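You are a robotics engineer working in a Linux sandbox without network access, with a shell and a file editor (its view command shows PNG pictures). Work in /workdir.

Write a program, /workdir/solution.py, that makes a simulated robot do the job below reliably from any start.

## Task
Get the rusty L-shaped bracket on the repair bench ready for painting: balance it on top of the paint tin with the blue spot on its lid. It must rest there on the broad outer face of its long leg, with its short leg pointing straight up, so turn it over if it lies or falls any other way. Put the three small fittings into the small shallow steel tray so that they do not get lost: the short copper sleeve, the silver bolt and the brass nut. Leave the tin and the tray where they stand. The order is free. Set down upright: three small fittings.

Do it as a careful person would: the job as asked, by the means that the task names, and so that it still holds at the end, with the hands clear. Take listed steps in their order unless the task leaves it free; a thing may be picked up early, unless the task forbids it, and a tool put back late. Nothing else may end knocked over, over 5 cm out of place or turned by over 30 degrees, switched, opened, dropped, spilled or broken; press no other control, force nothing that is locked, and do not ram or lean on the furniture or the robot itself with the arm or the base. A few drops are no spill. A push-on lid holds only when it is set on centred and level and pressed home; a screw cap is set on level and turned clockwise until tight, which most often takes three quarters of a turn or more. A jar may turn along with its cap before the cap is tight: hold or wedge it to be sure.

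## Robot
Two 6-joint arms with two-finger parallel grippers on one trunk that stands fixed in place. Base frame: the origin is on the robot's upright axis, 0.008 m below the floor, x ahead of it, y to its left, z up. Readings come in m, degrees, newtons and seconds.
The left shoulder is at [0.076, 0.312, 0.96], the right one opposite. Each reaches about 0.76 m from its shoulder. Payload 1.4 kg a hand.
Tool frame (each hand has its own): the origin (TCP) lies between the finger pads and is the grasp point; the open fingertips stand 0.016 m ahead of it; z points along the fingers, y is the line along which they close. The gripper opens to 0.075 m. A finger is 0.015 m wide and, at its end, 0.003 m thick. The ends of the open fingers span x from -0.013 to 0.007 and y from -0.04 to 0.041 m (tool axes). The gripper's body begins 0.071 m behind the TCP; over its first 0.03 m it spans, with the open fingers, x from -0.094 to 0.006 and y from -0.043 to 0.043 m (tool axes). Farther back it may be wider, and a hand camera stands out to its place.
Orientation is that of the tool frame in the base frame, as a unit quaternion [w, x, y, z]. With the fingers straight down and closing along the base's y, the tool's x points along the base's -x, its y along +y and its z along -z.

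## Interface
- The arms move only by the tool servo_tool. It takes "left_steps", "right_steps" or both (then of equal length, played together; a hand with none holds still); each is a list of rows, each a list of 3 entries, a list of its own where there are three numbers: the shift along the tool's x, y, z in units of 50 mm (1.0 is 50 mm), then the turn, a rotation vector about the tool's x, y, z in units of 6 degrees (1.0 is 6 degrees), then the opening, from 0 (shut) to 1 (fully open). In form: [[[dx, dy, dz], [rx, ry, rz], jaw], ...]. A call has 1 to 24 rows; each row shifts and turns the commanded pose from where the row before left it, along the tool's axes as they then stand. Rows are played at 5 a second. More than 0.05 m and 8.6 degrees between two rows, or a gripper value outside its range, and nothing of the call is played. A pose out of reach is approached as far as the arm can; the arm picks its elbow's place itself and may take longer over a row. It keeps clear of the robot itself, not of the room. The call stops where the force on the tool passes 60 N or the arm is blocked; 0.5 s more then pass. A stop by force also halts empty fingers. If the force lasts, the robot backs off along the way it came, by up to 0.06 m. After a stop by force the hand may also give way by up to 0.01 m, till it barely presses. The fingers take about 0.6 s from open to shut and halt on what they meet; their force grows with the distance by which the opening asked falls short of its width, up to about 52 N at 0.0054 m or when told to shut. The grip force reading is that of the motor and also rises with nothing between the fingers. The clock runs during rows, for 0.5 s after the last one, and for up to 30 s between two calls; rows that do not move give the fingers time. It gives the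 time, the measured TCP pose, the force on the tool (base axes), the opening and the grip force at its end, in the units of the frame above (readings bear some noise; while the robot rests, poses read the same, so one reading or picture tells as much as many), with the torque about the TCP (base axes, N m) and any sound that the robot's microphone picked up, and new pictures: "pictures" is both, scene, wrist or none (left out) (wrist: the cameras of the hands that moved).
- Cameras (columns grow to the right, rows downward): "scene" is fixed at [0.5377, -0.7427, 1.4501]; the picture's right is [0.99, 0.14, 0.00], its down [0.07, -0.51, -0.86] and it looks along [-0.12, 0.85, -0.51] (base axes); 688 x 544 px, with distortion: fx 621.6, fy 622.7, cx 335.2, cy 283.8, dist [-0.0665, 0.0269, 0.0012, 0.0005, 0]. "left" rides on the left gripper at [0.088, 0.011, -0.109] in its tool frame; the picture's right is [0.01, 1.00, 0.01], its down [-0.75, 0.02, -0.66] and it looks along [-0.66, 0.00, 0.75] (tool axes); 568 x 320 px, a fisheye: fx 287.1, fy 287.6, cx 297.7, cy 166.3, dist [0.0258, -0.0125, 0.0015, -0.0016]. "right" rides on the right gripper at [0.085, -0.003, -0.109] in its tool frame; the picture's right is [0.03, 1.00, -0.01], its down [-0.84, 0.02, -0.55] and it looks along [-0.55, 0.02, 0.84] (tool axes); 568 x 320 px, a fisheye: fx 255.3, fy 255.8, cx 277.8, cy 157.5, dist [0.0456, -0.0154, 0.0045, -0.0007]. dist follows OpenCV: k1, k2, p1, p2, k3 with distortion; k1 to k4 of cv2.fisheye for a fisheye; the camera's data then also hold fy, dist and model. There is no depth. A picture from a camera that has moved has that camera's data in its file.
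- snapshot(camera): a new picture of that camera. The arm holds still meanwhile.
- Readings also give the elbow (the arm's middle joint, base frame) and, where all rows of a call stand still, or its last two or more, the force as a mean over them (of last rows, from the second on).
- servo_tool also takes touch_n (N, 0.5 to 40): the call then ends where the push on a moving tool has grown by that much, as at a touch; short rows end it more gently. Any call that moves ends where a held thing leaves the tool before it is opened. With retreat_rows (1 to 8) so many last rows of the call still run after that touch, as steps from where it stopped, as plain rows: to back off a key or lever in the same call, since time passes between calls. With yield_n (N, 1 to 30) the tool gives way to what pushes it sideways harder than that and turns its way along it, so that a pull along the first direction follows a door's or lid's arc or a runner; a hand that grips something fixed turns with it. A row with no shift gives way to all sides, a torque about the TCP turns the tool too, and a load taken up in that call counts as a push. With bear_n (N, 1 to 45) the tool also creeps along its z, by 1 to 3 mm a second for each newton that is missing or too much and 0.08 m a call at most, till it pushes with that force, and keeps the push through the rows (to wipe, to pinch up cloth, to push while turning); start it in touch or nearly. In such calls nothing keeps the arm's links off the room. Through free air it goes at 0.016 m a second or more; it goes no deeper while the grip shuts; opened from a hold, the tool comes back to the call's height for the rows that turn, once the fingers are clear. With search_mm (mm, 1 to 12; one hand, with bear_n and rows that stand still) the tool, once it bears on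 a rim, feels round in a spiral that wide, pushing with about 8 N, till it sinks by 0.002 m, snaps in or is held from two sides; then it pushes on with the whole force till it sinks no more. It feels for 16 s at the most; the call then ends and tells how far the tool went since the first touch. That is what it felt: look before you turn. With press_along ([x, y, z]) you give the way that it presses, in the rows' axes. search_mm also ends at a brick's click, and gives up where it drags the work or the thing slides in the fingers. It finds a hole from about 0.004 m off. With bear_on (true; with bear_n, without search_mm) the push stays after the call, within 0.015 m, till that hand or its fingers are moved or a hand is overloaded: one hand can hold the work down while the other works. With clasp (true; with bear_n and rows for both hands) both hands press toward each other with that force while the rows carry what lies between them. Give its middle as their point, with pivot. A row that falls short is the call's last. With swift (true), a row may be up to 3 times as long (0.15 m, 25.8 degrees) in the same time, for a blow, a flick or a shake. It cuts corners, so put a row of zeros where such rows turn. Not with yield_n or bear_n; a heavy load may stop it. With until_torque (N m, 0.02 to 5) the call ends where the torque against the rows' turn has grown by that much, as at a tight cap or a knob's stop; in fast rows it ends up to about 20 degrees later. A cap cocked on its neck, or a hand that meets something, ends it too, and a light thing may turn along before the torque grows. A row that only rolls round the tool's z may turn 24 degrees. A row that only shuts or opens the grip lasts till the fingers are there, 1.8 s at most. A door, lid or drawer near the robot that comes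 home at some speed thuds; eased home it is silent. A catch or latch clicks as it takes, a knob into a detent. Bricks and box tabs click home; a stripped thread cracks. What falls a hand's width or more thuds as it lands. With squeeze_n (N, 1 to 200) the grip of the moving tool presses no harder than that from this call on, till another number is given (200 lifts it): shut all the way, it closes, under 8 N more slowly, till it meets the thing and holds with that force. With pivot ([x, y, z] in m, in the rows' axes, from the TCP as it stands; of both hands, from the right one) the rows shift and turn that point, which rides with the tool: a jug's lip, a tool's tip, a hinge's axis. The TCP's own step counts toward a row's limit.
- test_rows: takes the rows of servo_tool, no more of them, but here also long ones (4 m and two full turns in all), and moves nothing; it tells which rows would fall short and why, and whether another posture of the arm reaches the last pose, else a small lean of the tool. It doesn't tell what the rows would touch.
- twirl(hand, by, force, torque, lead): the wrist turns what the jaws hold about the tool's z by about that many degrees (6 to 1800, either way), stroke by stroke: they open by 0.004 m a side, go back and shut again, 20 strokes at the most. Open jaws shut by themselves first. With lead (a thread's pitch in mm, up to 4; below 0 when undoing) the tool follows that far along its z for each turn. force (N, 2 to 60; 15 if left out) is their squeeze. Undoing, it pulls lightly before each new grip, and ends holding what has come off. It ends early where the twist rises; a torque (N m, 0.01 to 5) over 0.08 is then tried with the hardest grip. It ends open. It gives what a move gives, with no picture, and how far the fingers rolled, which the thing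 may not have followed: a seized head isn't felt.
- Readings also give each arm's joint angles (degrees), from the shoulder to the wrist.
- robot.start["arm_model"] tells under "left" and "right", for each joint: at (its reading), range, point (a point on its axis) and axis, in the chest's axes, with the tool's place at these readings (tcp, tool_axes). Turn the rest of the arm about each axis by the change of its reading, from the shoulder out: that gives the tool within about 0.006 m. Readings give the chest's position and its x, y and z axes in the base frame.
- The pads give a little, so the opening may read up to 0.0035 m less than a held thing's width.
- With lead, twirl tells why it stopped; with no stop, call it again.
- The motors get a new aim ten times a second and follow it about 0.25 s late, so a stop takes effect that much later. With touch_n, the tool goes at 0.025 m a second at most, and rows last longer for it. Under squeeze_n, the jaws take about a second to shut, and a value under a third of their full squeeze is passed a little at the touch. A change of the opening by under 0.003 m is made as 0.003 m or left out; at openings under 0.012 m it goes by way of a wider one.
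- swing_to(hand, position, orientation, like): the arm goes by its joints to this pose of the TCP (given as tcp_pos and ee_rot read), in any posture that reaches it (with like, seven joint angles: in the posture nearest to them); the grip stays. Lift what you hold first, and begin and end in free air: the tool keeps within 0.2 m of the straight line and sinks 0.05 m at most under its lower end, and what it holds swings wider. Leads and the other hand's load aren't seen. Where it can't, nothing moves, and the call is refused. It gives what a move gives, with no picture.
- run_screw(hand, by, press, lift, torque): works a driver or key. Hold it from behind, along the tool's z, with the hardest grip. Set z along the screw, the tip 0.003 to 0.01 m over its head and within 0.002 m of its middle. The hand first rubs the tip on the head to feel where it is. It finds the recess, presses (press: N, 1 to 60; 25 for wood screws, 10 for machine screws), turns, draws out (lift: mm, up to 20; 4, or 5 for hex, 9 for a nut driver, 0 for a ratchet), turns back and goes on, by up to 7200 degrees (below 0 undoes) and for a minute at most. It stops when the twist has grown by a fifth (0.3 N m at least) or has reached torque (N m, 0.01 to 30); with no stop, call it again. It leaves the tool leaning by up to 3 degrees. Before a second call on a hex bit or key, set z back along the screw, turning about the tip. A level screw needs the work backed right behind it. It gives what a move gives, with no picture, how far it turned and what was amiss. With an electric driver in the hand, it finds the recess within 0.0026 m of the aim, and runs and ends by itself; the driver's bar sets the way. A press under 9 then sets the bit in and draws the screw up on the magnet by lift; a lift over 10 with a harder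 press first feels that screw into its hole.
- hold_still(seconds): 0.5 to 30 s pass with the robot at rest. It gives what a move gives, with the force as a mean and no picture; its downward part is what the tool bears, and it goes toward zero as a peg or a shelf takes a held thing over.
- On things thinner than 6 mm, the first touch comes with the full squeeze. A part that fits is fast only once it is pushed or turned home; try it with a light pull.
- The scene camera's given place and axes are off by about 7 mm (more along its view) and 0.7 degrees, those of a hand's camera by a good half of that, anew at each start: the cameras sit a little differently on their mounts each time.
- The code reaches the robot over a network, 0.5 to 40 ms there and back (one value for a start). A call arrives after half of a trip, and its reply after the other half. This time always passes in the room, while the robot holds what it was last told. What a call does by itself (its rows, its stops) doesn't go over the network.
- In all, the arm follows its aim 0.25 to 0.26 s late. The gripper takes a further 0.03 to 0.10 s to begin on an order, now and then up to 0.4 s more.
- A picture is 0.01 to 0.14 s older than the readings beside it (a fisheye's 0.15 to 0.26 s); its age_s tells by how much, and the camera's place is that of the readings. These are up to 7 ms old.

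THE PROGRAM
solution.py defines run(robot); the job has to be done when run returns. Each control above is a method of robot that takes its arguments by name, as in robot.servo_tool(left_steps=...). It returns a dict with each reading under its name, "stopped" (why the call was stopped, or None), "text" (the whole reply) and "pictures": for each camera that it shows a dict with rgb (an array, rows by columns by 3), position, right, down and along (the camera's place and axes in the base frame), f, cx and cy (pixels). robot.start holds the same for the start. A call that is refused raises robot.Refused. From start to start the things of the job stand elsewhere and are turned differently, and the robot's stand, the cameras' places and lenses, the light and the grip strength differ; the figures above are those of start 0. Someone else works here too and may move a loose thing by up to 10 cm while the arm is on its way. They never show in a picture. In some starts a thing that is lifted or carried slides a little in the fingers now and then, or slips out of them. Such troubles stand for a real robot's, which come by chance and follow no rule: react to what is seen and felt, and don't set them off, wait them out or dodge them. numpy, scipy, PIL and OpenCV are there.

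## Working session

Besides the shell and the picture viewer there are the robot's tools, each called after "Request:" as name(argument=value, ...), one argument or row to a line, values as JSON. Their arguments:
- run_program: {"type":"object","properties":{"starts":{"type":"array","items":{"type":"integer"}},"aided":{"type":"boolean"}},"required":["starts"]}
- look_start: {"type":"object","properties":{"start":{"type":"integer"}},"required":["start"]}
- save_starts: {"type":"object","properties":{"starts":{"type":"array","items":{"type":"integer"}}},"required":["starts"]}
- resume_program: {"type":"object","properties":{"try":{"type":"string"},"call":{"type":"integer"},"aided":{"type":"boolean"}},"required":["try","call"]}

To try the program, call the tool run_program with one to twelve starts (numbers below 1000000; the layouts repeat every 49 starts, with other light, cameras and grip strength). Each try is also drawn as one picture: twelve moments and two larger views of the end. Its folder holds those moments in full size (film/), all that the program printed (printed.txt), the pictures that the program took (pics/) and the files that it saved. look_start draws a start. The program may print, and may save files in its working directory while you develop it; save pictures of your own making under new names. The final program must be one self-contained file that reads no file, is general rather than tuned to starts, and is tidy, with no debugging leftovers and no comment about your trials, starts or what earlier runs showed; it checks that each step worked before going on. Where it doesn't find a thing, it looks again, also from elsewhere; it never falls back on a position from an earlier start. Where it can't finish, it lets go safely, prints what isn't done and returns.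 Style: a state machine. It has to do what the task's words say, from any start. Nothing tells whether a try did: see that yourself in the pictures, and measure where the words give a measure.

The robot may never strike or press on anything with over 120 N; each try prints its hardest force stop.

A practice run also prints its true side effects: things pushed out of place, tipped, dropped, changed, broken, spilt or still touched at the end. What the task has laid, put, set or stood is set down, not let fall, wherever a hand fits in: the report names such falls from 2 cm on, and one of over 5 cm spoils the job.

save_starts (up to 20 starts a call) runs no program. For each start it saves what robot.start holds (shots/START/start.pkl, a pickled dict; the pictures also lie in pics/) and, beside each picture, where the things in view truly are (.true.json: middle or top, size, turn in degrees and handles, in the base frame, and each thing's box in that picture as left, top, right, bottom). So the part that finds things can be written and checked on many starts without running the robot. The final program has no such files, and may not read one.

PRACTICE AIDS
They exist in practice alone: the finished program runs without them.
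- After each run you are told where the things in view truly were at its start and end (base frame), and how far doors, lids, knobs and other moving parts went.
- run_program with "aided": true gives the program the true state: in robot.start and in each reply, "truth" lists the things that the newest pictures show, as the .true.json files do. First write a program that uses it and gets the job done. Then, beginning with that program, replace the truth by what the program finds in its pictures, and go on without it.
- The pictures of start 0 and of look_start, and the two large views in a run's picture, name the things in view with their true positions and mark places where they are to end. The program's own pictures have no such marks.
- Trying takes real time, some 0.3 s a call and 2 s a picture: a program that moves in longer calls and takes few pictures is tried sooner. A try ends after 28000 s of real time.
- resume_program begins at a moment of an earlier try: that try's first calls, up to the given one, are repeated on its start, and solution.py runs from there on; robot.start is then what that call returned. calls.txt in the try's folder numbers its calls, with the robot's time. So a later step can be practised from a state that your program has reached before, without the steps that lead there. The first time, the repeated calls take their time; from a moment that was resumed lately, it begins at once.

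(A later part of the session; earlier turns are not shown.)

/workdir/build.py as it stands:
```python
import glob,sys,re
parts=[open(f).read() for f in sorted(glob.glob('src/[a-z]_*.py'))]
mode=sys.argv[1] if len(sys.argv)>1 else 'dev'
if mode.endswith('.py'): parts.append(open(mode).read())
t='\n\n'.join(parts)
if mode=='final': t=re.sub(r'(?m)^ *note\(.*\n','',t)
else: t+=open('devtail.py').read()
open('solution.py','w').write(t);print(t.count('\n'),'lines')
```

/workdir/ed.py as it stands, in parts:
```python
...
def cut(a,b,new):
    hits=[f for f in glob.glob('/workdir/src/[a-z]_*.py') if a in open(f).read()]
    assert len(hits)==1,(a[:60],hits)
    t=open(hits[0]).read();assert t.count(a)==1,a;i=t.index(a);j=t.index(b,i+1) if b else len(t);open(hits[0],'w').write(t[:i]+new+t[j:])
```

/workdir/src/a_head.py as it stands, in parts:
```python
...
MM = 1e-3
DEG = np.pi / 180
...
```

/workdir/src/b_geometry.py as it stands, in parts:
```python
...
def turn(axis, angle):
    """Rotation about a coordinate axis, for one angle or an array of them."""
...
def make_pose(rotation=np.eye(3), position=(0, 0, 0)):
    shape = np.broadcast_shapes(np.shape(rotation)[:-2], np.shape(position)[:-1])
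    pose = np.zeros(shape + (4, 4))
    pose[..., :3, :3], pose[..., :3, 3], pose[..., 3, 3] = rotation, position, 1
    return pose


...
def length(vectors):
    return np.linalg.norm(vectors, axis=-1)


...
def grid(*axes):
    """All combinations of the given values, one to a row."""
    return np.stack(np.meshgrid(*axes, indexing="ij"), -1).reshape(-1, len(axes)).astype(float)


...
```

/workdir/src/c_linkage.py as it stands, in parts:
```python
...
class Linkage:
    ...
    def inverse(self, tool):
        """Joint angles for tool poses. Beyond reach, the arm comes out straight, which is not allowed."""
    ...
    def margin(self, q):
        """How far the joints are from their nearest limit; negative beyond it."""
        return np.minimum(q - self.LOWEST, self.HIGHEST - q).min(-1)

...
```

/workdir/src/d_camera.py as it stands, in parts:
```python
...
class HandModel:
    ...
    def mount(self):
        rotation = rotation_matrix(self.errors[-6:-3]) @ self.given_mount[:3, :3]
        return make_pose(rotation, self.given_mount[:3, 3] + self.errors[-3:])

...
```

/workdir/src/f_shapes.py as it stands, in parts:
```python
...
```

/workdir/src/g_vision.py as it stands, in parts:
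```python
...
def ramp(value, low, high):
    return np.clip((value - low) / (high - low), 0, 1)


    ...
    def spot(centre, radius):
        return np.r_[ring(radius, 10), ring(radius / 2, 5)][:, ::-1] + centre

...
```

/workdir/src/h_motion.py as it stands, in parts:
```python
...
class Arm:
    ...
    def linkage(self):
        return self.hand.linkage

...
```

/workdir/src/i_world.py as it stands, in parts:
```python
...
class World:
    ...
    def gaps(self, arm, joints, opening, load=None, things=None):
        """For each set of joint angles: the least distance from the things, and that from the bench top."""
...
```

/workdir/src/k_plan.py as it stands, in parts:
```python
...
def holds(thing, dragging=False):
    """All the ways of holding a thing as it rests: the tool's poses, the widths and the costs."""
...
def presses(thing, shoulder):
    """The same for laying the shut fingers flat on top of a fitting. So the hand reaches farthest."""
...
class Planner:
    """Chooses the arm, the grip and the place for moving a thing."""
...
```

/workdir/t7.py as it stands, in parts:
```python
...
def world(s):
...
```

```bash
cd /workdir && cat src/j_finder.py src/f_shapes.py; cat t7.py; cat ed.py; cat show.py
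```

```text
# ----------------------------------------------------------------------------------------- finding

class Finder:
    """Keeps track of where the loose things are."""

    CONVINCING = {TIN: 0.45, TRAY: 0.5, BRACKET: 0.5, SLEEVE: 0.45, NUT: 0.42, BOLT: 0.3}
    MOST_SEARCHES = 5

    def __init__(self, world):
        self.world = world
        self.since = dict.fromkeys(LOOSE, 0)    # for each thing, the first picture since it last moved
        self.unsure = set()                     # the things that need a close look
        self.last_seen = {}
        self.searches = Counter()
        self.alarms = {}                        # where each thing was when a picture last failed to show it

    def views(self, kind):
        return self.world.views[self.since[kind]:]

    def screens(self, kind):
        return self.world.apart_from(kind, UNSEEN, CARDS)

    def doubt(self, kind):
        """The thing may have moved: the pictures so far no longer count for it."""
        self.since[kind] = len(self.world.views)
        self.unsure.add(kind)

    @property
    def missing(self):
        return [kind for kind in LOOSE if kind not in self.world.things and self.searches[kind] < self.MOST_SEARCHES]

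    def locate_bench(self, tolerance):
        """Finds the bench's height and frame in all pictures so far; tells whether it could."""
        world = self.world
        for arm in world.arms:
            arm.hand.find_fingertips([view.rgb for view in world.views if view.hand is arm.hand])
        world.calibration.adjust(tolerance)
        world.calibration.find_height()
        if world.height is None:
            return False
        world.calibration.adjust(6)
        machines = locate_machines(world.views, world.height)
        if machines is not None:
            world.things[MACHINES] = machines
            for view in world.views:
                view.compare_with_wood(world.bench_points(15 * MM))
        return machines is not None

    def look_over(self, points, earlier, turns):
        """Pictures from high enough to pass over whatever may stand on the bench."""
        world = self.world
        for arm in world.arms:
            world.park(arm)
        world.things[UNSEEN] = replace(world.things[MACHINES], kind=UNSEEN)
        try:
            first = len(world.views)
            for arms in turns:
                world.look(points, earlier + world.views[first:], arms)
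        finally:
            del world.things[UNSEEN]

    def look_for(self, kind):
        """Looks round the place where the thing was lost; failing that, over the whole bench."""
        world = self.world
        if kind in self.last_seen:
            points = world.bench_points(0.03)
            points = points[length((points - self.last_seen.pop(kind).position)[:, :2]) < 0.13 + kind.radius]
            if len(points):
                return self.look_over(points, self.views(kind), [world.arms] * 3)
        return self.look_over(world.bench_points(0.06), self.views(kind), [[arm] for arm in world.arms for _ in range(4)])

    def places(self, kind, near=None):
        """Where a thing may rest. For each top: how to search it, a frame on it, and two corners in that frame."""
        things = self.world.things
        tops = [(colour_merits, things[MACHINES].pose, *WORK_AREA)]
        if kind in FITTINGS and TRAY in things:
            inside = TRAY.parts[0].high[:2] - 12 * MM
            tops.append((edge_merits, shifted(things[TRAY].pose, TRAY_FLOOR * UP), -inside, inside))
        if kind is BRACKET and TIN in things:
            inside = TIN_BODY.high[:2] + 20 * MM
            tops.append((colour_merits, shifted(things[TIN].pose, TIN_LID * things[TIN].size * UP), -inside, inside))
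        for merits, frame, low, high in tops:
            if near is not None:
                centre = carry(invert(frame), [near.position])[0, :2]
                low, high = np.maximum(low, centre - 20 * MM), np.minimum(high, centre + 20 * MM)
            if (low < high).all() and (near is None or abs(frame[Z, 3] - near.foot) < 20 * MM):
                yield merits, frame, low, high

    def ranked(self, things):
        """Those poses of a thing for which there is room, the likeliest first."""
        possible = [thing for thing in things if fits_among(thing, thing.pose[None], self.screens(thing.kind))[0]]
        return sorted(possible, key=lambda thing: -thing.score * (0.93 if thing.rest else 1))

    def candidates(self, kind, near=None):
        return self.ranked(thing for place in self.places(kind, near)
                           for thing in search(kind, self.views(kind), self.screens(kind), *place))

    def find(self, kind):
        self.searches[kind] += 1
        found = self.candidates(kind)
        note("find", kind.name, [(round(t.score, 2), t.rest, t.position) for t in found[:3]])
        if found and found[0].score > 0.6 * self.CONVINCING[kind]:
            self.world.things[kind] = found[0]
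            self.unsure.add(kind)

    def find_cards(self):
        """The card stand is kept at the shredder's end of the bench."""
        points = self.world.bench_points(15 * MM)
        points = points[self.world.things[MACHINES].inward(points)[:, Y] > 0.2]
        cards = locate_cards(self.world.views, self.world.apart_from(MACHINES, CARDS), points)
        if cards is not None:
            self.world.things[CARDS] = cards

    def look_at(self, thing, count):
        points = thing.corners if thing.kind is not TIN else thing.corners[thing.kind.corners[:, Z] > 0] + 3 * MM * UP
        first = len(self.world.views)
        for _ in range(count):
            self.world.look(points, self.world.views[first:])
        return self.world.views[first:]

    def inspect(self, kind):
        """Measures a thing in new pictures from close by. If they do not show it, it counts as lost."""
        things = self.world.things
        fresh = self.look_at(things[kind], 2)
        expected = things.pop(kind)
        self.unsure.discard(kind)
        self.review(fresh, expected.position)
        found = self.ranked(fit(thing, fresh, self.screens(kind), level_spread(kind, 3 * MM, size=0.03))
                            for thing in [expected, *self.candidates(kind, expected)[:3]])
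        note("inspect", kind.name, [(round(t.score, 2), t.rest) for t in found], [(round(t.seen, 2), round(t.size, 3), t.position, (t.position - expected.position) / MM) for t in found[:1]])
        if found and found[0].score > self.CONVINCING[kind]:
            things[kind] = found[0]
            self.searches[kind] = 0
        elif expected.score > self.CONVINCING[kind]:
            self.lose(expected)
            self.since[kind] -= len(fresh)

    def lose(self, thing):
        """The thing is gone from this pose, but is likely to lie nearby."""
        self.world.things.pop(thing.kind, None)
        self.last_seen[thing.kind] = thing
        self.since[thing.kind] = len(self.world.views)

    def confirm(self, kind, views):
        """Tells whether the pictures agree with the thing's place, and refines that place by them."""
        expected = self.world.things[kind]
        thing = fit(expected, views, self.screens(kind), level_spread(kind, 2.5 * MM) * [1, 1, 1, 1, 1, 0.3, 1])
        note("confirm", kind.name, round(thing.score, 2), round(expected.score, 2), round(thing.seen, 2), (thing.position - expected.position) / MM)
        if thing.seen < 0.4:
            return True
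        # A picture tells little about a shift along its line of sight.
        sights = unit(thing.position - np.array([view.eye for view in views]))
        shift = (np.eye(3) - sights.T @ sights / len(views)) @ (thing.position - expected.position)
        if thing.score < 0.85 * self.CONVINCING[kind] or length(shift) > 5 * MM + 0.05 * kind.radius:
            looked_into = kind in self.alarms and length(self.alarms[kind] - expected.position) < 5 * MM
            self.alarms[kind] = expected.position
            return looked_into
        if thing.seen > 0.6 and thing.score > 0.5 and length(views[0].eye - thing.position) < 0.25:
            self.world.things[kind] = replace(expected, pose=shifted(expected.pose, shift * [0.8, 0.8, 0]))
        return True

    def review(self, views, place):
        """Checks the things round a place in the newest pictures; returns those that seem to have moved."""
        known = [self.world.things[kind] for kind in LOOSE if kind in self.world.things and kind not in self.unsure]
        moved = [thing.kind for thing in known if length(thing.position - place) < 0.16 and not self.confirm(thing.kind, views)]
        for kind in moved:
            self.doubt(kind)
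        return moved

    def in_hand(self, arm, view):
        """The thing in the fingers: as it was taken, unless the picture clearly shows that it has slid."""
        give = np.array([MM, MM, MM, 2 * DEG, 2 * DEG, 2 * DEG, 0])
        slide = give * [4, 1, 4, 1, 6, 1, 1]
        axes, radius = view.tool[:3, :3], arm.load.kind.radius
        expected = replace(arm.load, pose=view.tool @ arm.load.pose)
        steady = fit(expected, [view], [], give, axes)
        slid = max((fit(replace(expected, pose=shifted(expected.pose, -share * radius * UP)), [view], [], slide, axes)
                    for share in (0, 0.1, 0.2, 0.3)), key=lambda thing: thing.score)
        note("in hand", arm.load.kind.name, round(steady.score, 2), round(slid.score, 2), round(slid.seen, 2), (slid.position - expected.position) @ view.tool[:3, :3] / MM, rotation_vector(slid.pose[:3, :3] @ expected.pose[:3, :3].T) @ view.tool[:3, :3] / DEG)
        if slid.score > max(steady.score + 0.2, 0.6) and length(slid.corners - expected.corners).max() > 4 * MM + 0.08 * radius:
            return replace(slid, pose=invert(view.tool) @ slid.pose)
        return arm.load
# ------------------------------------------------------------------------------------------ shapes

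def box(xs, ys, zs):
    return Solid(grid(xs, ys, zs) * MM)


def rounded_rectangle(long, wide, radius, height):
    arc = ring(radius, 16, height) @ turn(Z, np.pi / 16)
    return arc + np.sign(arc) * [long / 2 - radius, wide / 2 - radius, 0]


@dataclass(frozen=True, eq=False)
class Kind:
    """The shape of a thing in its own frame, in which it stands upright."""

    name: str
    parts: tuple                    # its convex parts
    finish: str = "any"             # its colour
    downs: tuple = ((0, 0, -1),)    # for each way of resting, upright first: the direction that points down
    repeat: float = 2 * np.pi       # the turn about its z after which it looks the same; 0 if it is round
    marks: tuple = ()               # (part, colour) of what it is known by, if not by its whole outline
    mouths: tuple = ()              # the ends of its bore
    hollow: tuple = ()              # its walls, if a hand may reach into it
    varies: float = 0.02            # by what share its size may differ

    @cached_property
    def looks(self):
        return self.marks or [(part, self.finish) for part in self.parts] + [(mouth, "dark") for mouth in self.mouths]

    @cached_property
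    def skin(self):
        """Points all over it, some millimetres apart."""
        points = np.concatenate([np.linspace(part.corners[:, None], part.corners[None], 25).reshape(-1, 3)
                                 for part in self.parts])
        return np.r_[self.corners, points[np.unique((points / (8 * MM)).round(), axis=0, return_index=True)[1]]]

    @cached_property
    def corners(self):
        return np.concatenate([part.corners for part in self.parts])

    @cached_property
    def radius(self):
        return length(self.corners).max()

    @cached_property
    def rests(self):
        """Its pose on a level top, for each way of resting."""
        planes = Solid(self.corners).planes
        faces = [planes[(planes[:, :3] @ down).argmax()] for down in self.downs]
        axes = [unit(np.cross(face[:3], [0, 0, -1]) + [0, 1e-9, 0]) for face in faces]
        return [make_pose(rotation_matrix(axis * np.arccos(np.clip(-face[Z], -1, 1))), [0, 0, -face[3]])
                for face, axis in zip(faces, axes)]


ALONG_X = turn(Y, -np.pi / 2) @ turn(X, np.pi / 2)
FLAT_OR_ON_EDGE = ((0, 0, -1), (0, -1, 0))
SLEEVE = Kind("copper sleeve", (Solid(prism(11.6, 20, -12.2, 12.2) * MM),), "copper", FLAT_OR_ON_EDGE, 0,
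              mouths=tuple(Solid(prism(10.3, 20, 0.99 * end, end) * MM) for end in (-12.2, 12.2)), varies=0.13)
NUT = Kind("brass nut", (Solid(prism(11.8, 6, -4.8, 4.8) * MM),), "brass", FLAT_OR_ON_EDGE, np.pi / 3,
           mouths=tuple(Solid(prism(5.9, 6, 0.99 * end, end) * MM) for end in (-4.8, 4.8)), varies=0.13)
BOLT = Kind("silver bolt", (Solid(prism(8.4, 6, -27, -21) @ ALONG_X * MM),
                            Solid(prism(4.4, 16, -21, 27) @ ALONG_X * MM)), "steel")
BRACKET = Kind("rusty bracket", (box([-80, 80], [-15, 15], [0, 5]), box([-80, -75], [-15, 15], [0, 60])), "rust",
               ((0, 0, -1), (0, -1, 0), (0, 1, 0), (-1, 0, 0), (0.35, 0, 1)))
TIN_BODY = Solid(prism(53, 40, -61, 61) * MM)
TIN = Kind("paint tin", (TIN_BODY,), "blue", repeat=0,
           marks=((Solid(prism(26.5, 32, 60.9, 61) * MM), "blue"), (TIN_BODY, "any")))
TRAY = Kind("steel tray", (Solid(np.r_[rounded_rectangle(104, 70, 7, 0), rounded_rectangle(111, 77, 10, 13.5)] * MM),),
            "steel", repeat=np.pi, varies=0.06,
            marks=((Solid(np.r_[rounded_rectangle(111, 77, 10, 12), rounded_rectangle(111, 77, 10, 13)] * MM), "steel"),),
            hollow=(box([-55, -49], [-38, 38], [0, 13.5]), box([49, 55], [-38, 38], [0, 13.5]),
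                    box([-55, 55], [-38, -32], [0, 13.5]), box([-55, 55], [32, 38], [0, 13.5])))
CARDS = Kind("card stand", (Solid(prism(82, 16, 0, 32) * MM), Solid(prism(70, 16, 0, 100) * MM)))
FITTINGS = (BOLT, NUT, SLEEVE)
LOOSE = (TIN, TRAY, BRACKET, SLEEVE, NUT, BOLT)
GOAL = {BRACKET: TIN, **dict.fromkeys(FITTINGS, TRAY)}
TRAY_FLOOR = 4 * MM
TIN_LID = 61 * MM
BRACKET_BALANCE = -12 * MM  # along the long leg, between its middle and the centre of mass

# The machines that are fixed to the bench, in the bench's frame: its origin lies under the paint shaker's
# green button, x points into the shaker and y along the bench.
MACHINES = Kind("machines", (
    box([5, 270], [-60, 201], [0, 322]), box([-6, 10], [-68, 201], [88, 322]),      # shaker and its door
    box([8, 50], [-87, 228], [0, 12]), box([-46, 0], [165, 191], [150, 260]),       # its feet and handle
    Solid((prism(17, 16, -5, 10)[:, ::-1] + [0, 0, 50]) * MM),  # its button
    box([25, 200], [322, 535], [0, 212]), box([3, 30], [353, 387], [143, 172]),     # shredder and switch
    box([16, 180], [-385, -165], [0, 75]), box([25, 170], [-375, -175], [70, 140]),  # cleaner and basket
    box([-2, 20], [-350, -310], [20, 60]),                                          # its button
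    Solid((prism(79, 16, -25, 20) @ turn(X, -np.pi / 2) + [-104, -685, 150]) * MM),  # wire wheel
    box([-26, -16], [-714, -656], [65, 238]), box([-135, -16], [-714, -656], [228, 238]),  # its guard
    box([-180, -28], [-890, -705], [0, 8]), box([-180, -28], [-885, -722], [0, 95]),  # its foot
    box([-168, -40], [-885, -712], [88, 214]), box([-202, -178], [-845, -819], [30, 62]),  # its motor and switch
    box([130, 400], [-1500, 1500], [380, 1000]), box([270, 400], [-1500, 1500], [0, 1000]),  # drawers, wall
    box([-360, 300], [700, 1500], [0, 300])))                                       # the next table's jars
UNSEEN = Kind("things not yet found", (box([-350, 120], [-1020, 660], [0, 125]),))
WORK_AREA = np.array([[-340, -780], [130, 570]]) * MM
BENCH_TOP = box([-345, 120], [-1020, 660], [-1000, 1000])


@dataclass(frozen=True, eq=False)
class Thing:
    kind: Kind
    pose: np.ndarray
    size: float = 1.0
    score: float = 0.0      # how well the pictures show it there
    seen: float = 0.0       # the share of its outline that was in view

    @property
    def position(self):
        return self.pose[:3, 3]

    @property
    def rest(self):
        """The number of the way of resting that its pose is nearest to."""
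        return int(np.argmax([rest[Z, :3] @ self.pose[Z, :3] for rest in self.kind.rests]))

    @property
    def corners(self):
        return self.outward(self.kind.corners)

    @property
    def foot(self):
        return self.corners[:, Z].min()

    def outward(self, points):
        return carry(self.pose, np.multiply(points, self.size))

    def inward(self, points):
        return (points - self.position) @ self.pose[:3, :3] / self.size

    def hides(self, eye, points):
        return np.any([part.hides(self.inward(eye), self.inward(points)) for part in self.kind.hollow or self.kind.parts], 0)

    def gap(self, centres, radii, most=40 * MM):
        """Its least distance from each set of balls, as far as that is under the given one."""
        local = self.inward(centres).astype(np.float32)
        radii = np.broadcast_to(radii, local.shape[:-1])
        least = np.full(radii.shape, most)
        low, high = local.min(-2), local.max(-2)
        for part in self.kind.hollow or self.kind.parts:
            near = np.maximum(low - part.high, part.low - high).max(-1) < most + radii.max(-1)
            least[near] = np.minimum(least[near], part.distance(local[near]) * self.size - radii[near])
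        return least.min(-1)
from dev import *
import xtruth
class Mock:
    def __init__(s,k): s.start=pickle.load(open(f'shots/{k}/start.pkl','rb'))
def alltruth(s):
    T=truth(s)
    for k in (s+49,):
        if k<60: T={**xtruth.truth(k),**T}
    for f in glob.glob(f'runs/011_start{s}'): T={**truths(loadlog(f[5:])),**T}
    return T
def world(s):
    T=alltruth(s);b=xtruth.benchframe(T)
    if b is None: return None
    W=World(Mock(s));W.calibration.height=b[0][2];W.things[MACHINES]=Thing(MACHINES,make_pose(b[1],b[0]))
    for a in W.arms:
        P=a.linkage.forward(W.home(a));a.reply=dict(a.reply,**{a.side+'_tcp_pos':P[:3,3],a.side+'_ee_rot':np.roll(Rotation.from_matrix(P[:3,:3]).as_quat(),1)})
    for k,n in NAMES.items():
        if n in T: W.things[k]=Thing(k,make_pose(turn(Z,(T[n]['yaw']+30*(k is NUT))*DEG),T[n]['centre'][:2]+[W.height])@k.rests[0])
    return W
def desc(t):
    f=lambda v:'p%.0f s%.0f o%.0f'%(np.arccos(-v.tool[2,2])/DEG*np.sign(-v.tool[2,0]+1e-9),np.arcsin(v.tool[2,1])/DEG,(v.opening-t.width)*1e3)
    return f'{t.thing.kind.name.split()[1][:3]}{t.thing.rest}{t.arm.side[0].upper()} w{t.width*1e3:.0f} {f(t.take)}/{(t.put.opening-t.width)*1e3:.0f}'
def solve(W,todo):
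    P=Planner(W);o=[]
    for it in range(9):
        if not todo: break
        t=P.next_transfer([W.things[k] for k in todo])
        if t is None: break
        n=2 if t.dragged else int(t.support.kind is MACHINES);k=t.thing.kind;W.things[k]=t.placed;o.append(['','STOP ','DRAG '][n]+desc(t)+' c%.1f'%t.cost)
        if n==0: todo.remove(k)
    return ' | '.join(o)+(' FAIL %s'%[k.name for k in todo] if todo else '')
def one(s):
    W=world(s)
    if W is None or TRAY not in W.things: return f'{s} -'
    t0=time.time();o=solve(W,[k for k in (*FITTINGS,BRACKET) if k in W.things]);return f'{s} %.0fs '%(time.time()-t0)+o
if __name__=='__main__':
    import multiprocessing as mp
    for o in mp.Pool(2).imap(one,list(map(int,sys.argv[1:])) or range(49)): print(o,flush=True)
import glob
def rep(a,b,n=1):
    hits=[f for f in glob.glob('/workdir/src/[a-z]_*.py') if a in open(f).read()]
    assert len(hits)==1,(a[:60],hits)
    t=open(hits[0]).read();assert n==0 or t.count(a)==n,(a[:60],t.count(a));open(hits[0],'w').write(t.replace(a,b))
def cut(a,b,new):
    hits=[f for f in glob.glob('/workdir/src/[a-z]_*.py') if a in open(f).read()]
    assert len(hits)==1,(a[:60],hits)
    t=open(hits[0]).read();assert t.count(a)==1,a;i=t.index(a);j=t.index(b,i+1) if b else len(t);open(hits[0],'w').write(t[:i]+new+t[j:])
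#!/usr/bin/env python
"""compact digest of runs: show.py 014 [verbose-level]"""
import sys,glob,re
lv=int(sys.argv[2]) if len(sys.argv)>2 else 0
for f in sorted(glob.glob(f'/workdir/runs/{sys.argv[1]}*/notes.txt')):
    print('==',f.split('/')[-2])
    out=[]
    for l in open(f):
        l=l.strip();w=l.split(' ',1)[1] if ' ' in l else l
        if re.fullmatch('[A-Z_]+',w): continue
        k=w.split()[0]
        if lv<2 and k=='confirm': continue
        if lv<1 and k in('inspect','find','in','arrived','shut'): continue
        l=re.sub(r'array\(|\)|\(|copper |brass |silver |rusty |paint |steel ','',l);l=re.sub(r'\s+',' ',l).replace('[ ','[').replace(' ]',']').replace(' ,',',').replace('.,',',').replace('.]',']').replace(', ',',')
        l=re.sub(r'(?<![\d.])([1-9]\d*\.\d)\d+',r'\1',l)
        out.append(l[:170])
    print('\n'.join(out))
```

```bash
cd /workdir && cat t18.py t19.py; python t18.py 15 40 28 35; ls v | head -30
```

```text
"""top view of layouts"""
from t7 import *
def top(W,px=500):
    im=np.full((px*3//5,px,3),255,np.uint8);sc=px/1.7
    f=lambda P:np.c_[px/2-P[:,1]*sc,px*3//5-10-P[:,0]*sc].astype(np.int32)
    for k,t in W.things.items():
        for p in k.parts:
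            if p.low[2]<.35: cv2.polylines(im,[cv2.convexHull(f(t.outward(p.corners)))],1,{BRACKET:(0,0,200),TIN:(200,0,0),MACHINES:(150,150,150)}.get(k,(0,120,0)),1,cv2.LINE_AA)
    for a in W.arms:
        c=tuple(f(a.linkage.base[None])[0].tolist());cv2.circle(im,c,4,0,-1);cv2.circle(im,c,int(.69*sc),(200,200,200),1)
    return im
if __name__=='__main__':
    S=list(map(int,sys.argv[1:]));mont([top(world(s),750) for s in S],2,'v/a.png',1,list(map(str,S)))
from t7 import *
for s in map(int,sys.argv[1:]):
    W=world(s);P=Planner(W);b=W.things[BRACKET];a=W.arms[1]
    T,w,c=P.grips(a,b);print(s,'grips',len(c),Counter((w*1e3).round()),np.sort(c)[:5], 'h',W.height)
    for k in np.argsort(c)[:3]: print((a.linkage.inverse(T[k])/DEG).round(),P.visit(a,b,T[k],w[k]) is not None)
    g,gc,_=P.goals(b);print('goals',np.isfinite(gc).sum())
    print('direct',next(P.to_goal(b),None) is not None,'relay',P.relay(b) is not None,'drag',P.drag(b) is not None, 'room',P.room(b,b.pose[None]))
    T,w,c=P.grips(a,b,True);print('drag grips',len(c))
a.png
b.png
benchviews.pkl
c_010_start0.pkl
c_011_start1.pkl
c_011_start14.pkl
c_011_start19.pkl
c_011_start27.pkl
c_011_start3.pkl
c_011_start40.pkl
c_011_start6.pkl
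c_011_start8.pkl
c_012_start0.pkl
c_012_start1.pkl
o1
sc0.png
sc12.png
sc18.png
sc24.png
sc30.png
sc36.png
sc42.png
sc48.png
sc6.png
ww.pkl
x.py
```

View /workdir/v/a.png

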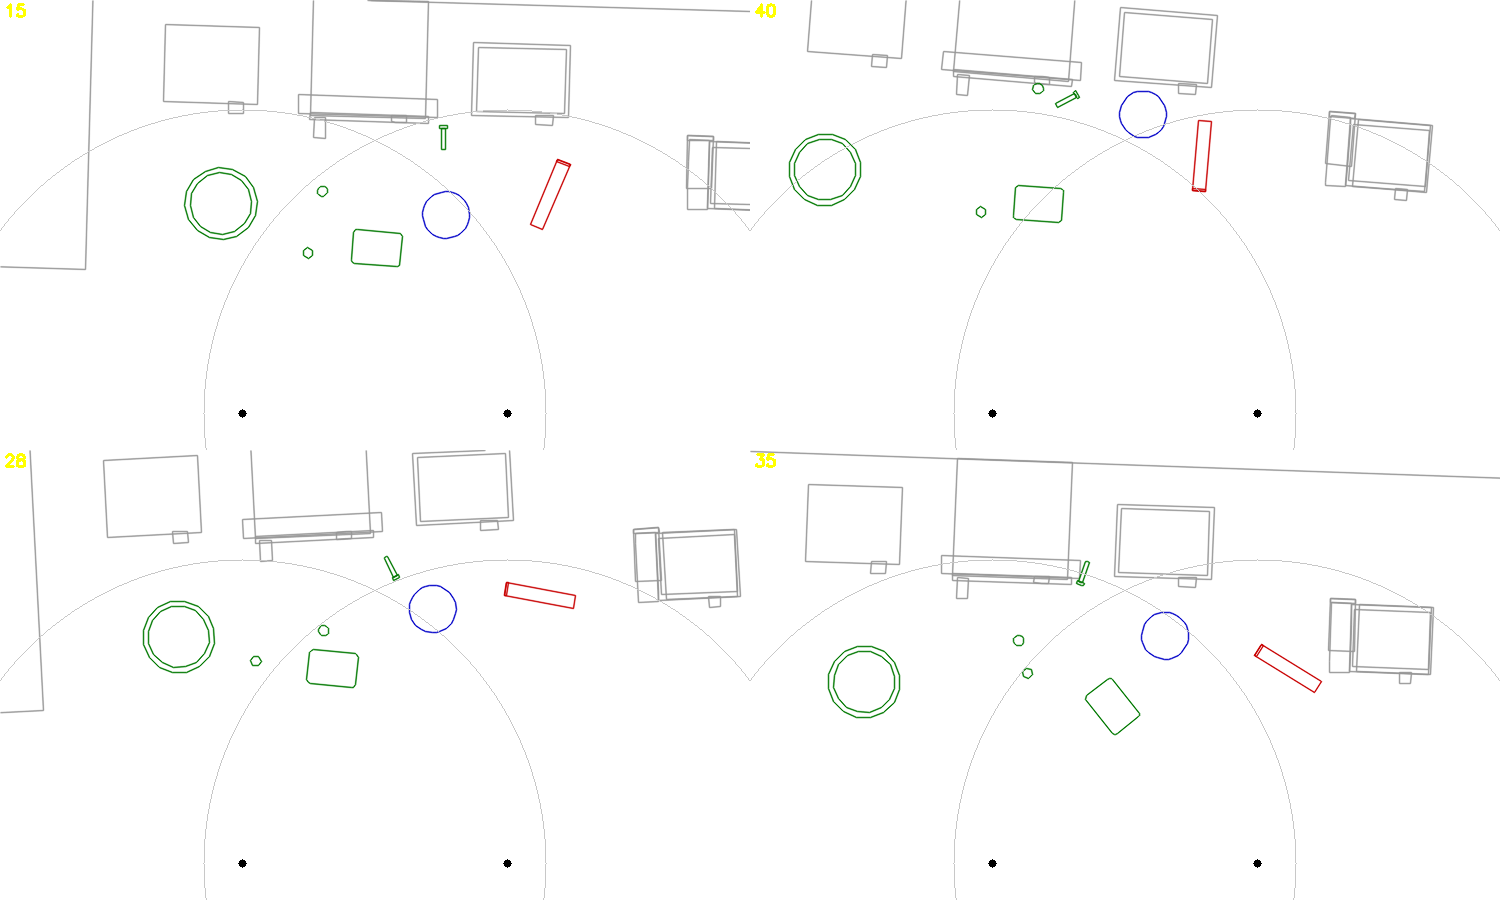

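```bash
cd /workdir && cat > t21.py <<'E'
from t7 import *
s=int(sys.argv[1]);W=world(s);P=Planner(W);b=W.things[BOLT]
for a in W.arms:
    print(a.side,'dist',length((b.position-a.linkage.base)[:2]))
    for name,(T,w,c) in (('holds',holds(b)),('drag',holds(b,True)),('press',presses(b,a.linkage.base))):
        q=a.linkage.inverse(T);m=a.margin(q)>0;cam=(T@a.hand.mount[:,3])[:,2]-W.height>.01
        ok=m&cam
        if ok.sum()==0: print(name,len(T),m.sum(),0);continue
        o={}
        for k,t in W.things.items():
            if k is BOLT: continue
            g,bl=W.gaps(a,q[ok],w[ok]+np.minimum(2*w[ok],.01),things=[t]);o[k.name]=g
        G=np.min(list(o.values()),0);i=np.argsort(-np.minimum(G,bl+.05))[:4]
        print(name,len(T),m.sum(),ok.sum(),[(round(G[j]*1e3,1),round(bl[j]*1e3,1),min(o,key=lambda n:o[n][j]),(q[ok][j]/DEG).round().tolist()) for j in i])
E
python t21.py 15; diff <(sed -n '/^def pinches/,/^def awkwardness/p' bak/src_016/k_plan.py) <(sed -n '/^def pinches/,/^def awkwardness/p' src/k_plan.py); cat src/c_linkage.py
```

```text
left dist 0.773078262532326
holds 2392 0 0
drag 2392 3 0
press 3630 396 396 [(np.float64(-0.0), np.float64(-15.2), 'machines', [-32.0, 81.0, 25.0, 4.0, 33.0, 101.0]), (np.float64(-1.9), np.float64(-15.2), 'paint tin', [-33.0, 83.0, 22.0, 4.0, 26.0, 98.0]), (np.float64(-5.8), np.float64(-15.2), 'paint tin', [-32.0, 76.0, 35.0, -2.0, 32.0, 100.0]), (np.float64(-6.5), np.float64(-11.7), 'paint tin', [-32.0, 77.0, 31.0, 3.0, 32.0, 102.0])]
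right dist 0.641599563590874
holds 2392 443 148 [(np.float64(-24.4), np.float64(-1.4), 'paint tin', [12.0, 49.0, 63.0, 12.0, 1.0, 20.0]), (np.float64(-24.4), np.float64(-0.9), 'paint tin', [14.0, 51.0, 60.0, 16.0, 7.0, 15.0]), (np.float64(-24.5), np.float64(-0.5), 'paint tin', [16.0, 53.0, 56.0, 19.0, 14.0, 10.0]), (np.float64(-24.6), np.float64(-1.6), 'paint tin', [20.0, 55.0, 53.0, 19.0, 26.0, -1.0])]
drag 2392 441 146 [(np.float64(-24.4), np.float64(-1.4), 'paint tin', [12.0, 49.0, 63.0, 12.0, 1.0, 20.0]), (np.float64(-24.4), np.float64(-1.8), 'paint tin', [6.0, 62.0, 36.0, 36.0, -19.0, 27.0]), (np.float64(-24.5), np.float64(-0.5), 'paint tin', [16.0, 53.0, 56.0, 19.0, 14.0, 10.0]), (np.float64(-24.6), np.float64(-1.6), 'paint tin', [20.0, 55.0, 53.0, 19.0, 26.0, -1.0])]
press 3630 3630 3630 [(np.float64(0.8), np.float64(5.1), 'paint tin', [5.0, 51.0, 72.0, -1.0, -18.0, 79.0]), (np.float64(0.1), np.float64(6.6), 'paint tin', [5.0, 51.0, 68.0, 7.0, -17.0, 78.0]), (np.float64(0.0), np.float64(8.7), 'paint tin', [5.0, 51.0, 66.0, 11.0, -16.0, 78.0]), (np.float64(-0.0), np.float64(4.7), 'paint tin', [5.0, 51.0, 70.0, 3.0, -17.0, 79.0])]
10d9
<     slants = np.arange(-48, 49, 6) * DEG if dragging and thing.rest == 0 else np.zeros(1)
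20,29c19,24
<         head, shank = kind.parts
<         slants = slants if dragging else np.array([-16, -8, 0, 8, 16]) * DEG
<         across = turn(X, slants)[..., Y]
<         found = (rows(shank, [(x, 0, 0, abs(x + 5) / 15) for x in (-11, -5, 4, 13, 21)], across, 2 * np.abs(slants))
<                  + rows(Solid(kind.corners), [(0, 0, 0, 1.5)], [kind.rests[0][X, :3]]))
<         for skew in np.array([0, -18, 18, -36, 36] if dragging else []) * DEG:
<             found += rows(head, [(-24, 0, 0, 0.5), (-26, 0, 0, 1)], across @ turn(Z, skew), 4 * abs(skew))
<         return np.array(found)
<     around, slant = grid(np.arange(0, 180, 7.5) * DEG, slants).T
<     directions = (turn(Z, around) @ turn(Y, slant))[..., X]
---
>         slants = np.array([-16, -8, 0, 8, 16]) * (2 if dragging else 1) * DEG
>         centres = [(x, 0, 0, abs(x + 5) / 15) for x in (-11, -5, 4, 13, 21)]
>         return np.array(rows(kind.parts[1], centres, turn(X, slants)[..., Y], 2 * np.abs(slants))
>                         + rows(Solid(kind.corners), [(0, 0, 0, 1.5)], [kind.rests[0][X, :3]]))
>     around = np.arange(0, 180, 7.5) * DEG
>     directions = turn(Z, around)[..., X]
39c34
<     table = table[slant < (0.8 if dragging else max(slant.min() + 0.1, 0.3))]
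---
>     table = table[slant < max(slant.min() + 0.1, 0.6 if dragging and thing.kind is BOLT else 0.3)]
48a44,58
> 
> 
> def presses(thing, shoulder):
>     """The same for laying the shut fingers flat on top of a fitting. So the hand reaches farthest."""
>     if thing.kind is BOLT:
>         along = np.array([-12, -4, 4, 12, 20]) * MM
>         spots, costs = thing.outward(grid(along, [0], [0])) + BOLT.parts[1].high[Z] * UP, np.abs(along) / (10 * MM)
>     else:
>         spots, costs = np.array([[*thing.position[:2], thing.corners[:, Z].max()]]), np.zeros(1)
>     spot, overlap, aside, pitch, roll = grid(np.arange(len(spots)), np.array([6, 10, 14]) * MM, np.arange(-30, 31, 6) * DEG,
>                                              np.arange(54, 75, 2) * DEG, [-90 * DEG, 90 * DEG]).T
>     x, y, _ = thing.position - shoulder
>     rotation = turn(Z, np.arctan2(y, x) + aside) @ turn(Y, np.pi - pitch) @ turn(Z, roll)
>     tools = make_pose(rotation, spots[spot.astype(int)] + rotation[..., Z] * (overlap - 16 * MM)[:, None] + 3 * MM * UP)
>     return tools, np.zeros(len(tools)), costs[spot.astype(int)] + (3.5 - overlap / (4 * MM)) ** 2
# -------------------------------------------------------------------------------------- kinematics

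class Linkage:
    """One arm's joints: azimuth, shoulder, elbow, wrist pitch, wrist yaw and roll."""

    SHOULDER_OUT, UPPER_ARM, WRIST = 0.02, 0.264, 0.0738
    FOREARM = np.array([-0.06, 0, 0.245])
    TOOL = np.array([0.044, 0, 0.1665])
    LOWEST = np.array([-140, -85, 19, -86, -85, -115]) * DEG
    HIGHEST = np.array([140, 115, 165, 86, 85, 115]) * DEG
    # Prior spread of the reading errors: six offsets, the sag of four joints, and the play of the roll.
    ERROR_SPREAD = np.array([1.2, 1.2, 1.2, 2.2, 2.2, 2.2, 0.12, 0.2, 0.7, 0.7, 1.5, 1.5]) * DEG

    def __init__(self, base):
        self.base = np.array(base)

    def chain(self, q):
        """A point on each joint's axis, the axes, and the tool's pose."""
        heading = turn(Z, q[..., 0])
        upper, fore, wrist = (heading @ turn(Y, q[..., 1:end].sum(-1)) for end in (2, 3, 4))
        hand = wrist @ turn(X, q[..., 4]) @ turn(Z, q[..., 5])
        shoulder = self.base + heading[..., X] * self.SHOULDER_OUT
        elbow = shoulder + upper[..., Z] * self.UPPER_ARM
        pitch = elbow + fore @ self.FOREARM
        yaw = pitch + wrist[..., Z] * self.WRIST
        points = np.stack([self.base + 0 * yaw, shoulder, elbow, pitch, yaw, yaw], -2)
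        axes = np.stack([heading[..., Z], *[heading[..., Y]] * 3, wrist[..., X], hand[..., Z]], -2)
        return points, axes, make_pose(hand, yaw + hand @ self.TOOL)

    def forward(self, q):
        return self.chain(np.asarray(q))[2]

    def inverse(self, tool):
        """Joint angles for tool poses. Beyond reach, the arm comes out straight, which is not allowed."""
        wrist = tool[..., :3, 3] - tool[..., :3, :3] @ self.TOOL - self.base
        azimuth = np.arctan2(wrist[..., Y], wrist[..., X])
        local = turn(Z, -azimuth) @ tool[..., :3, :3]
        pitch = np.arctan2(local[..., X, Z], local[..., Z, Z]) % (2 * np.pi)
        yaw = -np.arcsin(np.clip(local[..., Y, Z], -1, 1))
        roll = np.arctan2(local[..., Y, X], local[..., Y, Y])
        out = length(wrist[..., :2]) - self.SHOULDER_OUT - self.WRIST * np.sin(pitch)
        up = wrist[..., Z] - self.WRIST * np.cos(pitch)
        a, b = self.UPPER_ARM, length(self.FOREARM)
        bend = np.arccos(np.clip((out ** 2 + up ** 2 - a * a - b * b) / (2 * a * b), -1, 1))
        shoulder = np.arctan2(out, up) - np.arctan2(b * np.sin(bend), a + b * np.cos(bend))
        elbow = bend - np.arctan2(self.FOREARM[X], self.FOREARM[Z])
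        return np.stack([azimuth, shoulder, elbow, pitch - shoulder - elbow, yaw, roll], -1)

    def margin(self, q):
        """How far the joints are from their nearest limit; negative beyond it."""
        return np.minimum(q - self.LOWEST, self.HIGHEST - q).min(-1)

    def limited(self, q):
        """The nearest joint angles that may be commanded. Bending the elbow leaves the tool's pitch as it is."""
        bent = q + np.maximum(self.LOWEST[2] - DEG - q[..., 2:3], 0) * [0, -0.5, 1, -0.5, 0, 0]
        return np.clip(bent, self.LOWEST - DEG, self.HIGHEST + DEG)

    def error_terms(self, q):
        """The matrix that turns the error coefficients into the joints' reading errors."""
        points, axes, tool = self.chain(q)
        shoulder, elbow, pitch, yaw = (points[..., j, :] for j in (1, 2, 3, 4))
        masses = [(1.2, (shoulder + elbow) / 2), (0.85, (elbow + pitch) / 2),
                  (0.46, yaw - 0.05 * axes[..., 4, :]), (0.95, yaw + 0.044 * axes[..., 5, :])]
        terms = np.zeros(np.shape(q) + (len(self.ERROR_SPREAD),))
        terms[..., :6] = np.eye(6)
        for j in range(1, 5):
            for mass, centre in masses[j - 1:]:
                torque = np.cross(centre - points[..., j, :], [0, 0, -9.81 * mass])
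                terms[..., j, 5 + j] += (torque * axes[..., j, :]).sum(-1)
        terms[..., 5, 10:] = tool[..., Z, :2]
        return terms
```

```bash
cd /workdir && cat > te.py <<'E'
from ed import *
cut('    spot, overlap, aside, pitch, roll = grid(np.arange(len(spots))','def awkwardness','''    spot, overlap, aside, pitch, roll = grid(np.arange(len(spots)), np.array([5, 9, 13]) * MM, np.arange(-42, 43, 6) * DEG,
                                             np.r_[34:54:4, 54:75:2] * DEG, [-90 * DEG, 90 * DEG]).T
    x, y, _ = thing.position - shoulder
    heading = turn(Z, np.arctan2(y, x) + aside)
    rotation = heading @ turn(Y, np.pi - pitch) @ turn(Z, roll)
    tips = spots[spot.astype(int)] + heading[..., X] * overlap[:, None]
    costs = costs[spot.astype(int)] + ((13 * MM - overlap) / (4 * MM)) ** 2 + 3 * ramp(pitch, 60 * DEG, 30 * DEG)
    return make_pose(rotation, tips - rotation[..., Z] * 16 * MM), np.zeros(len(tips)), costs


''')
E
python te.py; python t21.py 15; python t7.py 15 14 19 28 35 40
```

```text
left dist 0.773078262532326
holds 2392 0 0
drag 2392 3 0
press 7200 411 411 [(np.float64(0.3), np.float64(-16.6), 'paint tin', [-31.0, 76.0, 35.0, 0.0, 39.0, 104.0]), (np.float64(0.3), np.float64(-16.6), 'machines', [-32.0, 80.0, 26.0, 3.0, 33.0, 101.0]), (np.float64(-0.9), np.float64(-12.9), 'paint tin', [-31.0, 77.0, 30.0, 6.0, 39.0, 105.0]), (np.float64(-1.9), np.float64(-16.6), 'paint tin', [-31.0, 78.0, 31.0, 2.0, 39.0, 103.0])]
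right dist 0.641599563590874
holds 2392 443 148 [(np.float64(-24.4), np.float64(-1.4), 'paint tin', [12.0, 49.0, 63.0, 12.0, 1.0, 20.0]), (np.float64(-24.4), np.float64(-0.9), 'paint tin', [14.0, 51.0, 60.0, 16.0, 7.0, 15.0]), (np.float64(-24.5), np.float64(-0.5), 'paint tin', [16.0, 53.0, 56.0, 19.0, 14.0, 10.0]), (np.float64(-24.6), np.float64(-1.6), 'paint tin', [20.0, 55.0, 53.0, 19.0, 26.0, -1.0])]
drag 2392 441 146 [(np.float64(-24.4), np.float64(-1.4), 'paint tin', [12.0, 49.0, 63.0, 12.0, 1.0, 20.0]), (np.float64(-24.4), np.float64(-1.8), 'paint tin', [6.0, 62.0, 36.0, 36.0, -19.0, 27.0]), (np.float64(-24.5), np.float64(-0.5), 'paint tin', [16.0, 53.0, 56.0, 19.0, 14.0, 10.0]), (np.float64(-24.6), np.float64(-1.6), 'paint tin', [20.0, 55.0, 53.0, 19.0, 26.0, -1.0])]
press 7200 5793 5793 [(np.float64(20.6), np.float64(10.0), 'paint tin', [8.0, 64.0, 26.0, 56.0, -6.0, 81.0]), (np.float64(19.5), np.float64(9.8), 'paint tin', [7.0, 64.0, 30.0, 49.0, -7.0, 81.0]), (np.float64(19.1), np.float64(9.8), 'machines', [7.0, 68.0, 22.0, 53.0, -7.0, 81.0]), (np.float64(19.0), np.float64(9.8), 'paint tin', [7.0, 68.0, 21.0, 53.0, -7.0, 80.0])]
15 59s nut0L w20 p16 s0 o26/26 c3.9 | sle0L w23 p40 s0 o26/10 c3.5 | bra0R w30 p46 s0 o26/26 c5.3 | DRAG bol0R w0 p42 s42 o0/0 c11.7 | DRAG bol0R w0 p38 s38 o0/0 c6.6 | bol0R w9 p46 s0 o26/16 c6.2
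14 52s nut0L w20 p28 s0 o26/26 c4.2 | bra0R w5 p36 s0 o26/26 c0.5 | DRAG bol0L w0 p60 s-60 o0/0 c1.0 | bol0L w54 p32 s0 o21/16 c7.0 | DRAG sle0L w0 p60 s60 o0/0 c2.2 | sle0L w23 p48 s0 o26/26 c4.2
19 43s nut0L w20 p48 s0 o26/10 c8.5 | sle0L w23 p58 s0 o26/26 c6.4 | bra0R w5 p66 s0 o26/26 c2.8 | DRAG bol0L w0 p64 s64 o0/0 c2.1 | bol0L w9 p48 s0 o26/10 c4.1
28 44s nut0L w20 p40 s0 o26/26 c3.6 | sle0L w23 p32 s0 o26/10 c3.2 | bra0R w5 p54 s0 o26/26 c0.7 | DRAG bol0L w0 p64 s-64 o0/0 c4.1 | bol0L w9 p50 s-16 o26/16 c6.8
35 45s nut0L w20 p40 s0 o26/26 c3.6 | sle0L w23 p40 s0 o26/16 c3.4 | bra0R w5 p46 s0 o26/26 c0.5 | DRAG bol0L w0 p56 s56 o0/0 c10.8 | bol0L w9 p44 s0 o26/10 c3.8
40 41s nut0L w20 p40 s0 o26/26 c3.5 | bra0R w30 p68 s0 o26/26 c9.3 | DRAG bol0L w0 p64 s-64 o0/0 c2.3 | bol0L w9 p50 s16 o26/10 c9.0 | DRAG sle0L w0 p70 s-70 o0/0 c4.2 | sle0L w23 p50 s0 o26/16 c2.8
```

```bash
cd /workdir && python build.py dev && mkdir -p bak/src_020 && cp src/* bak/src_020/
```

```text
2158 lines
```

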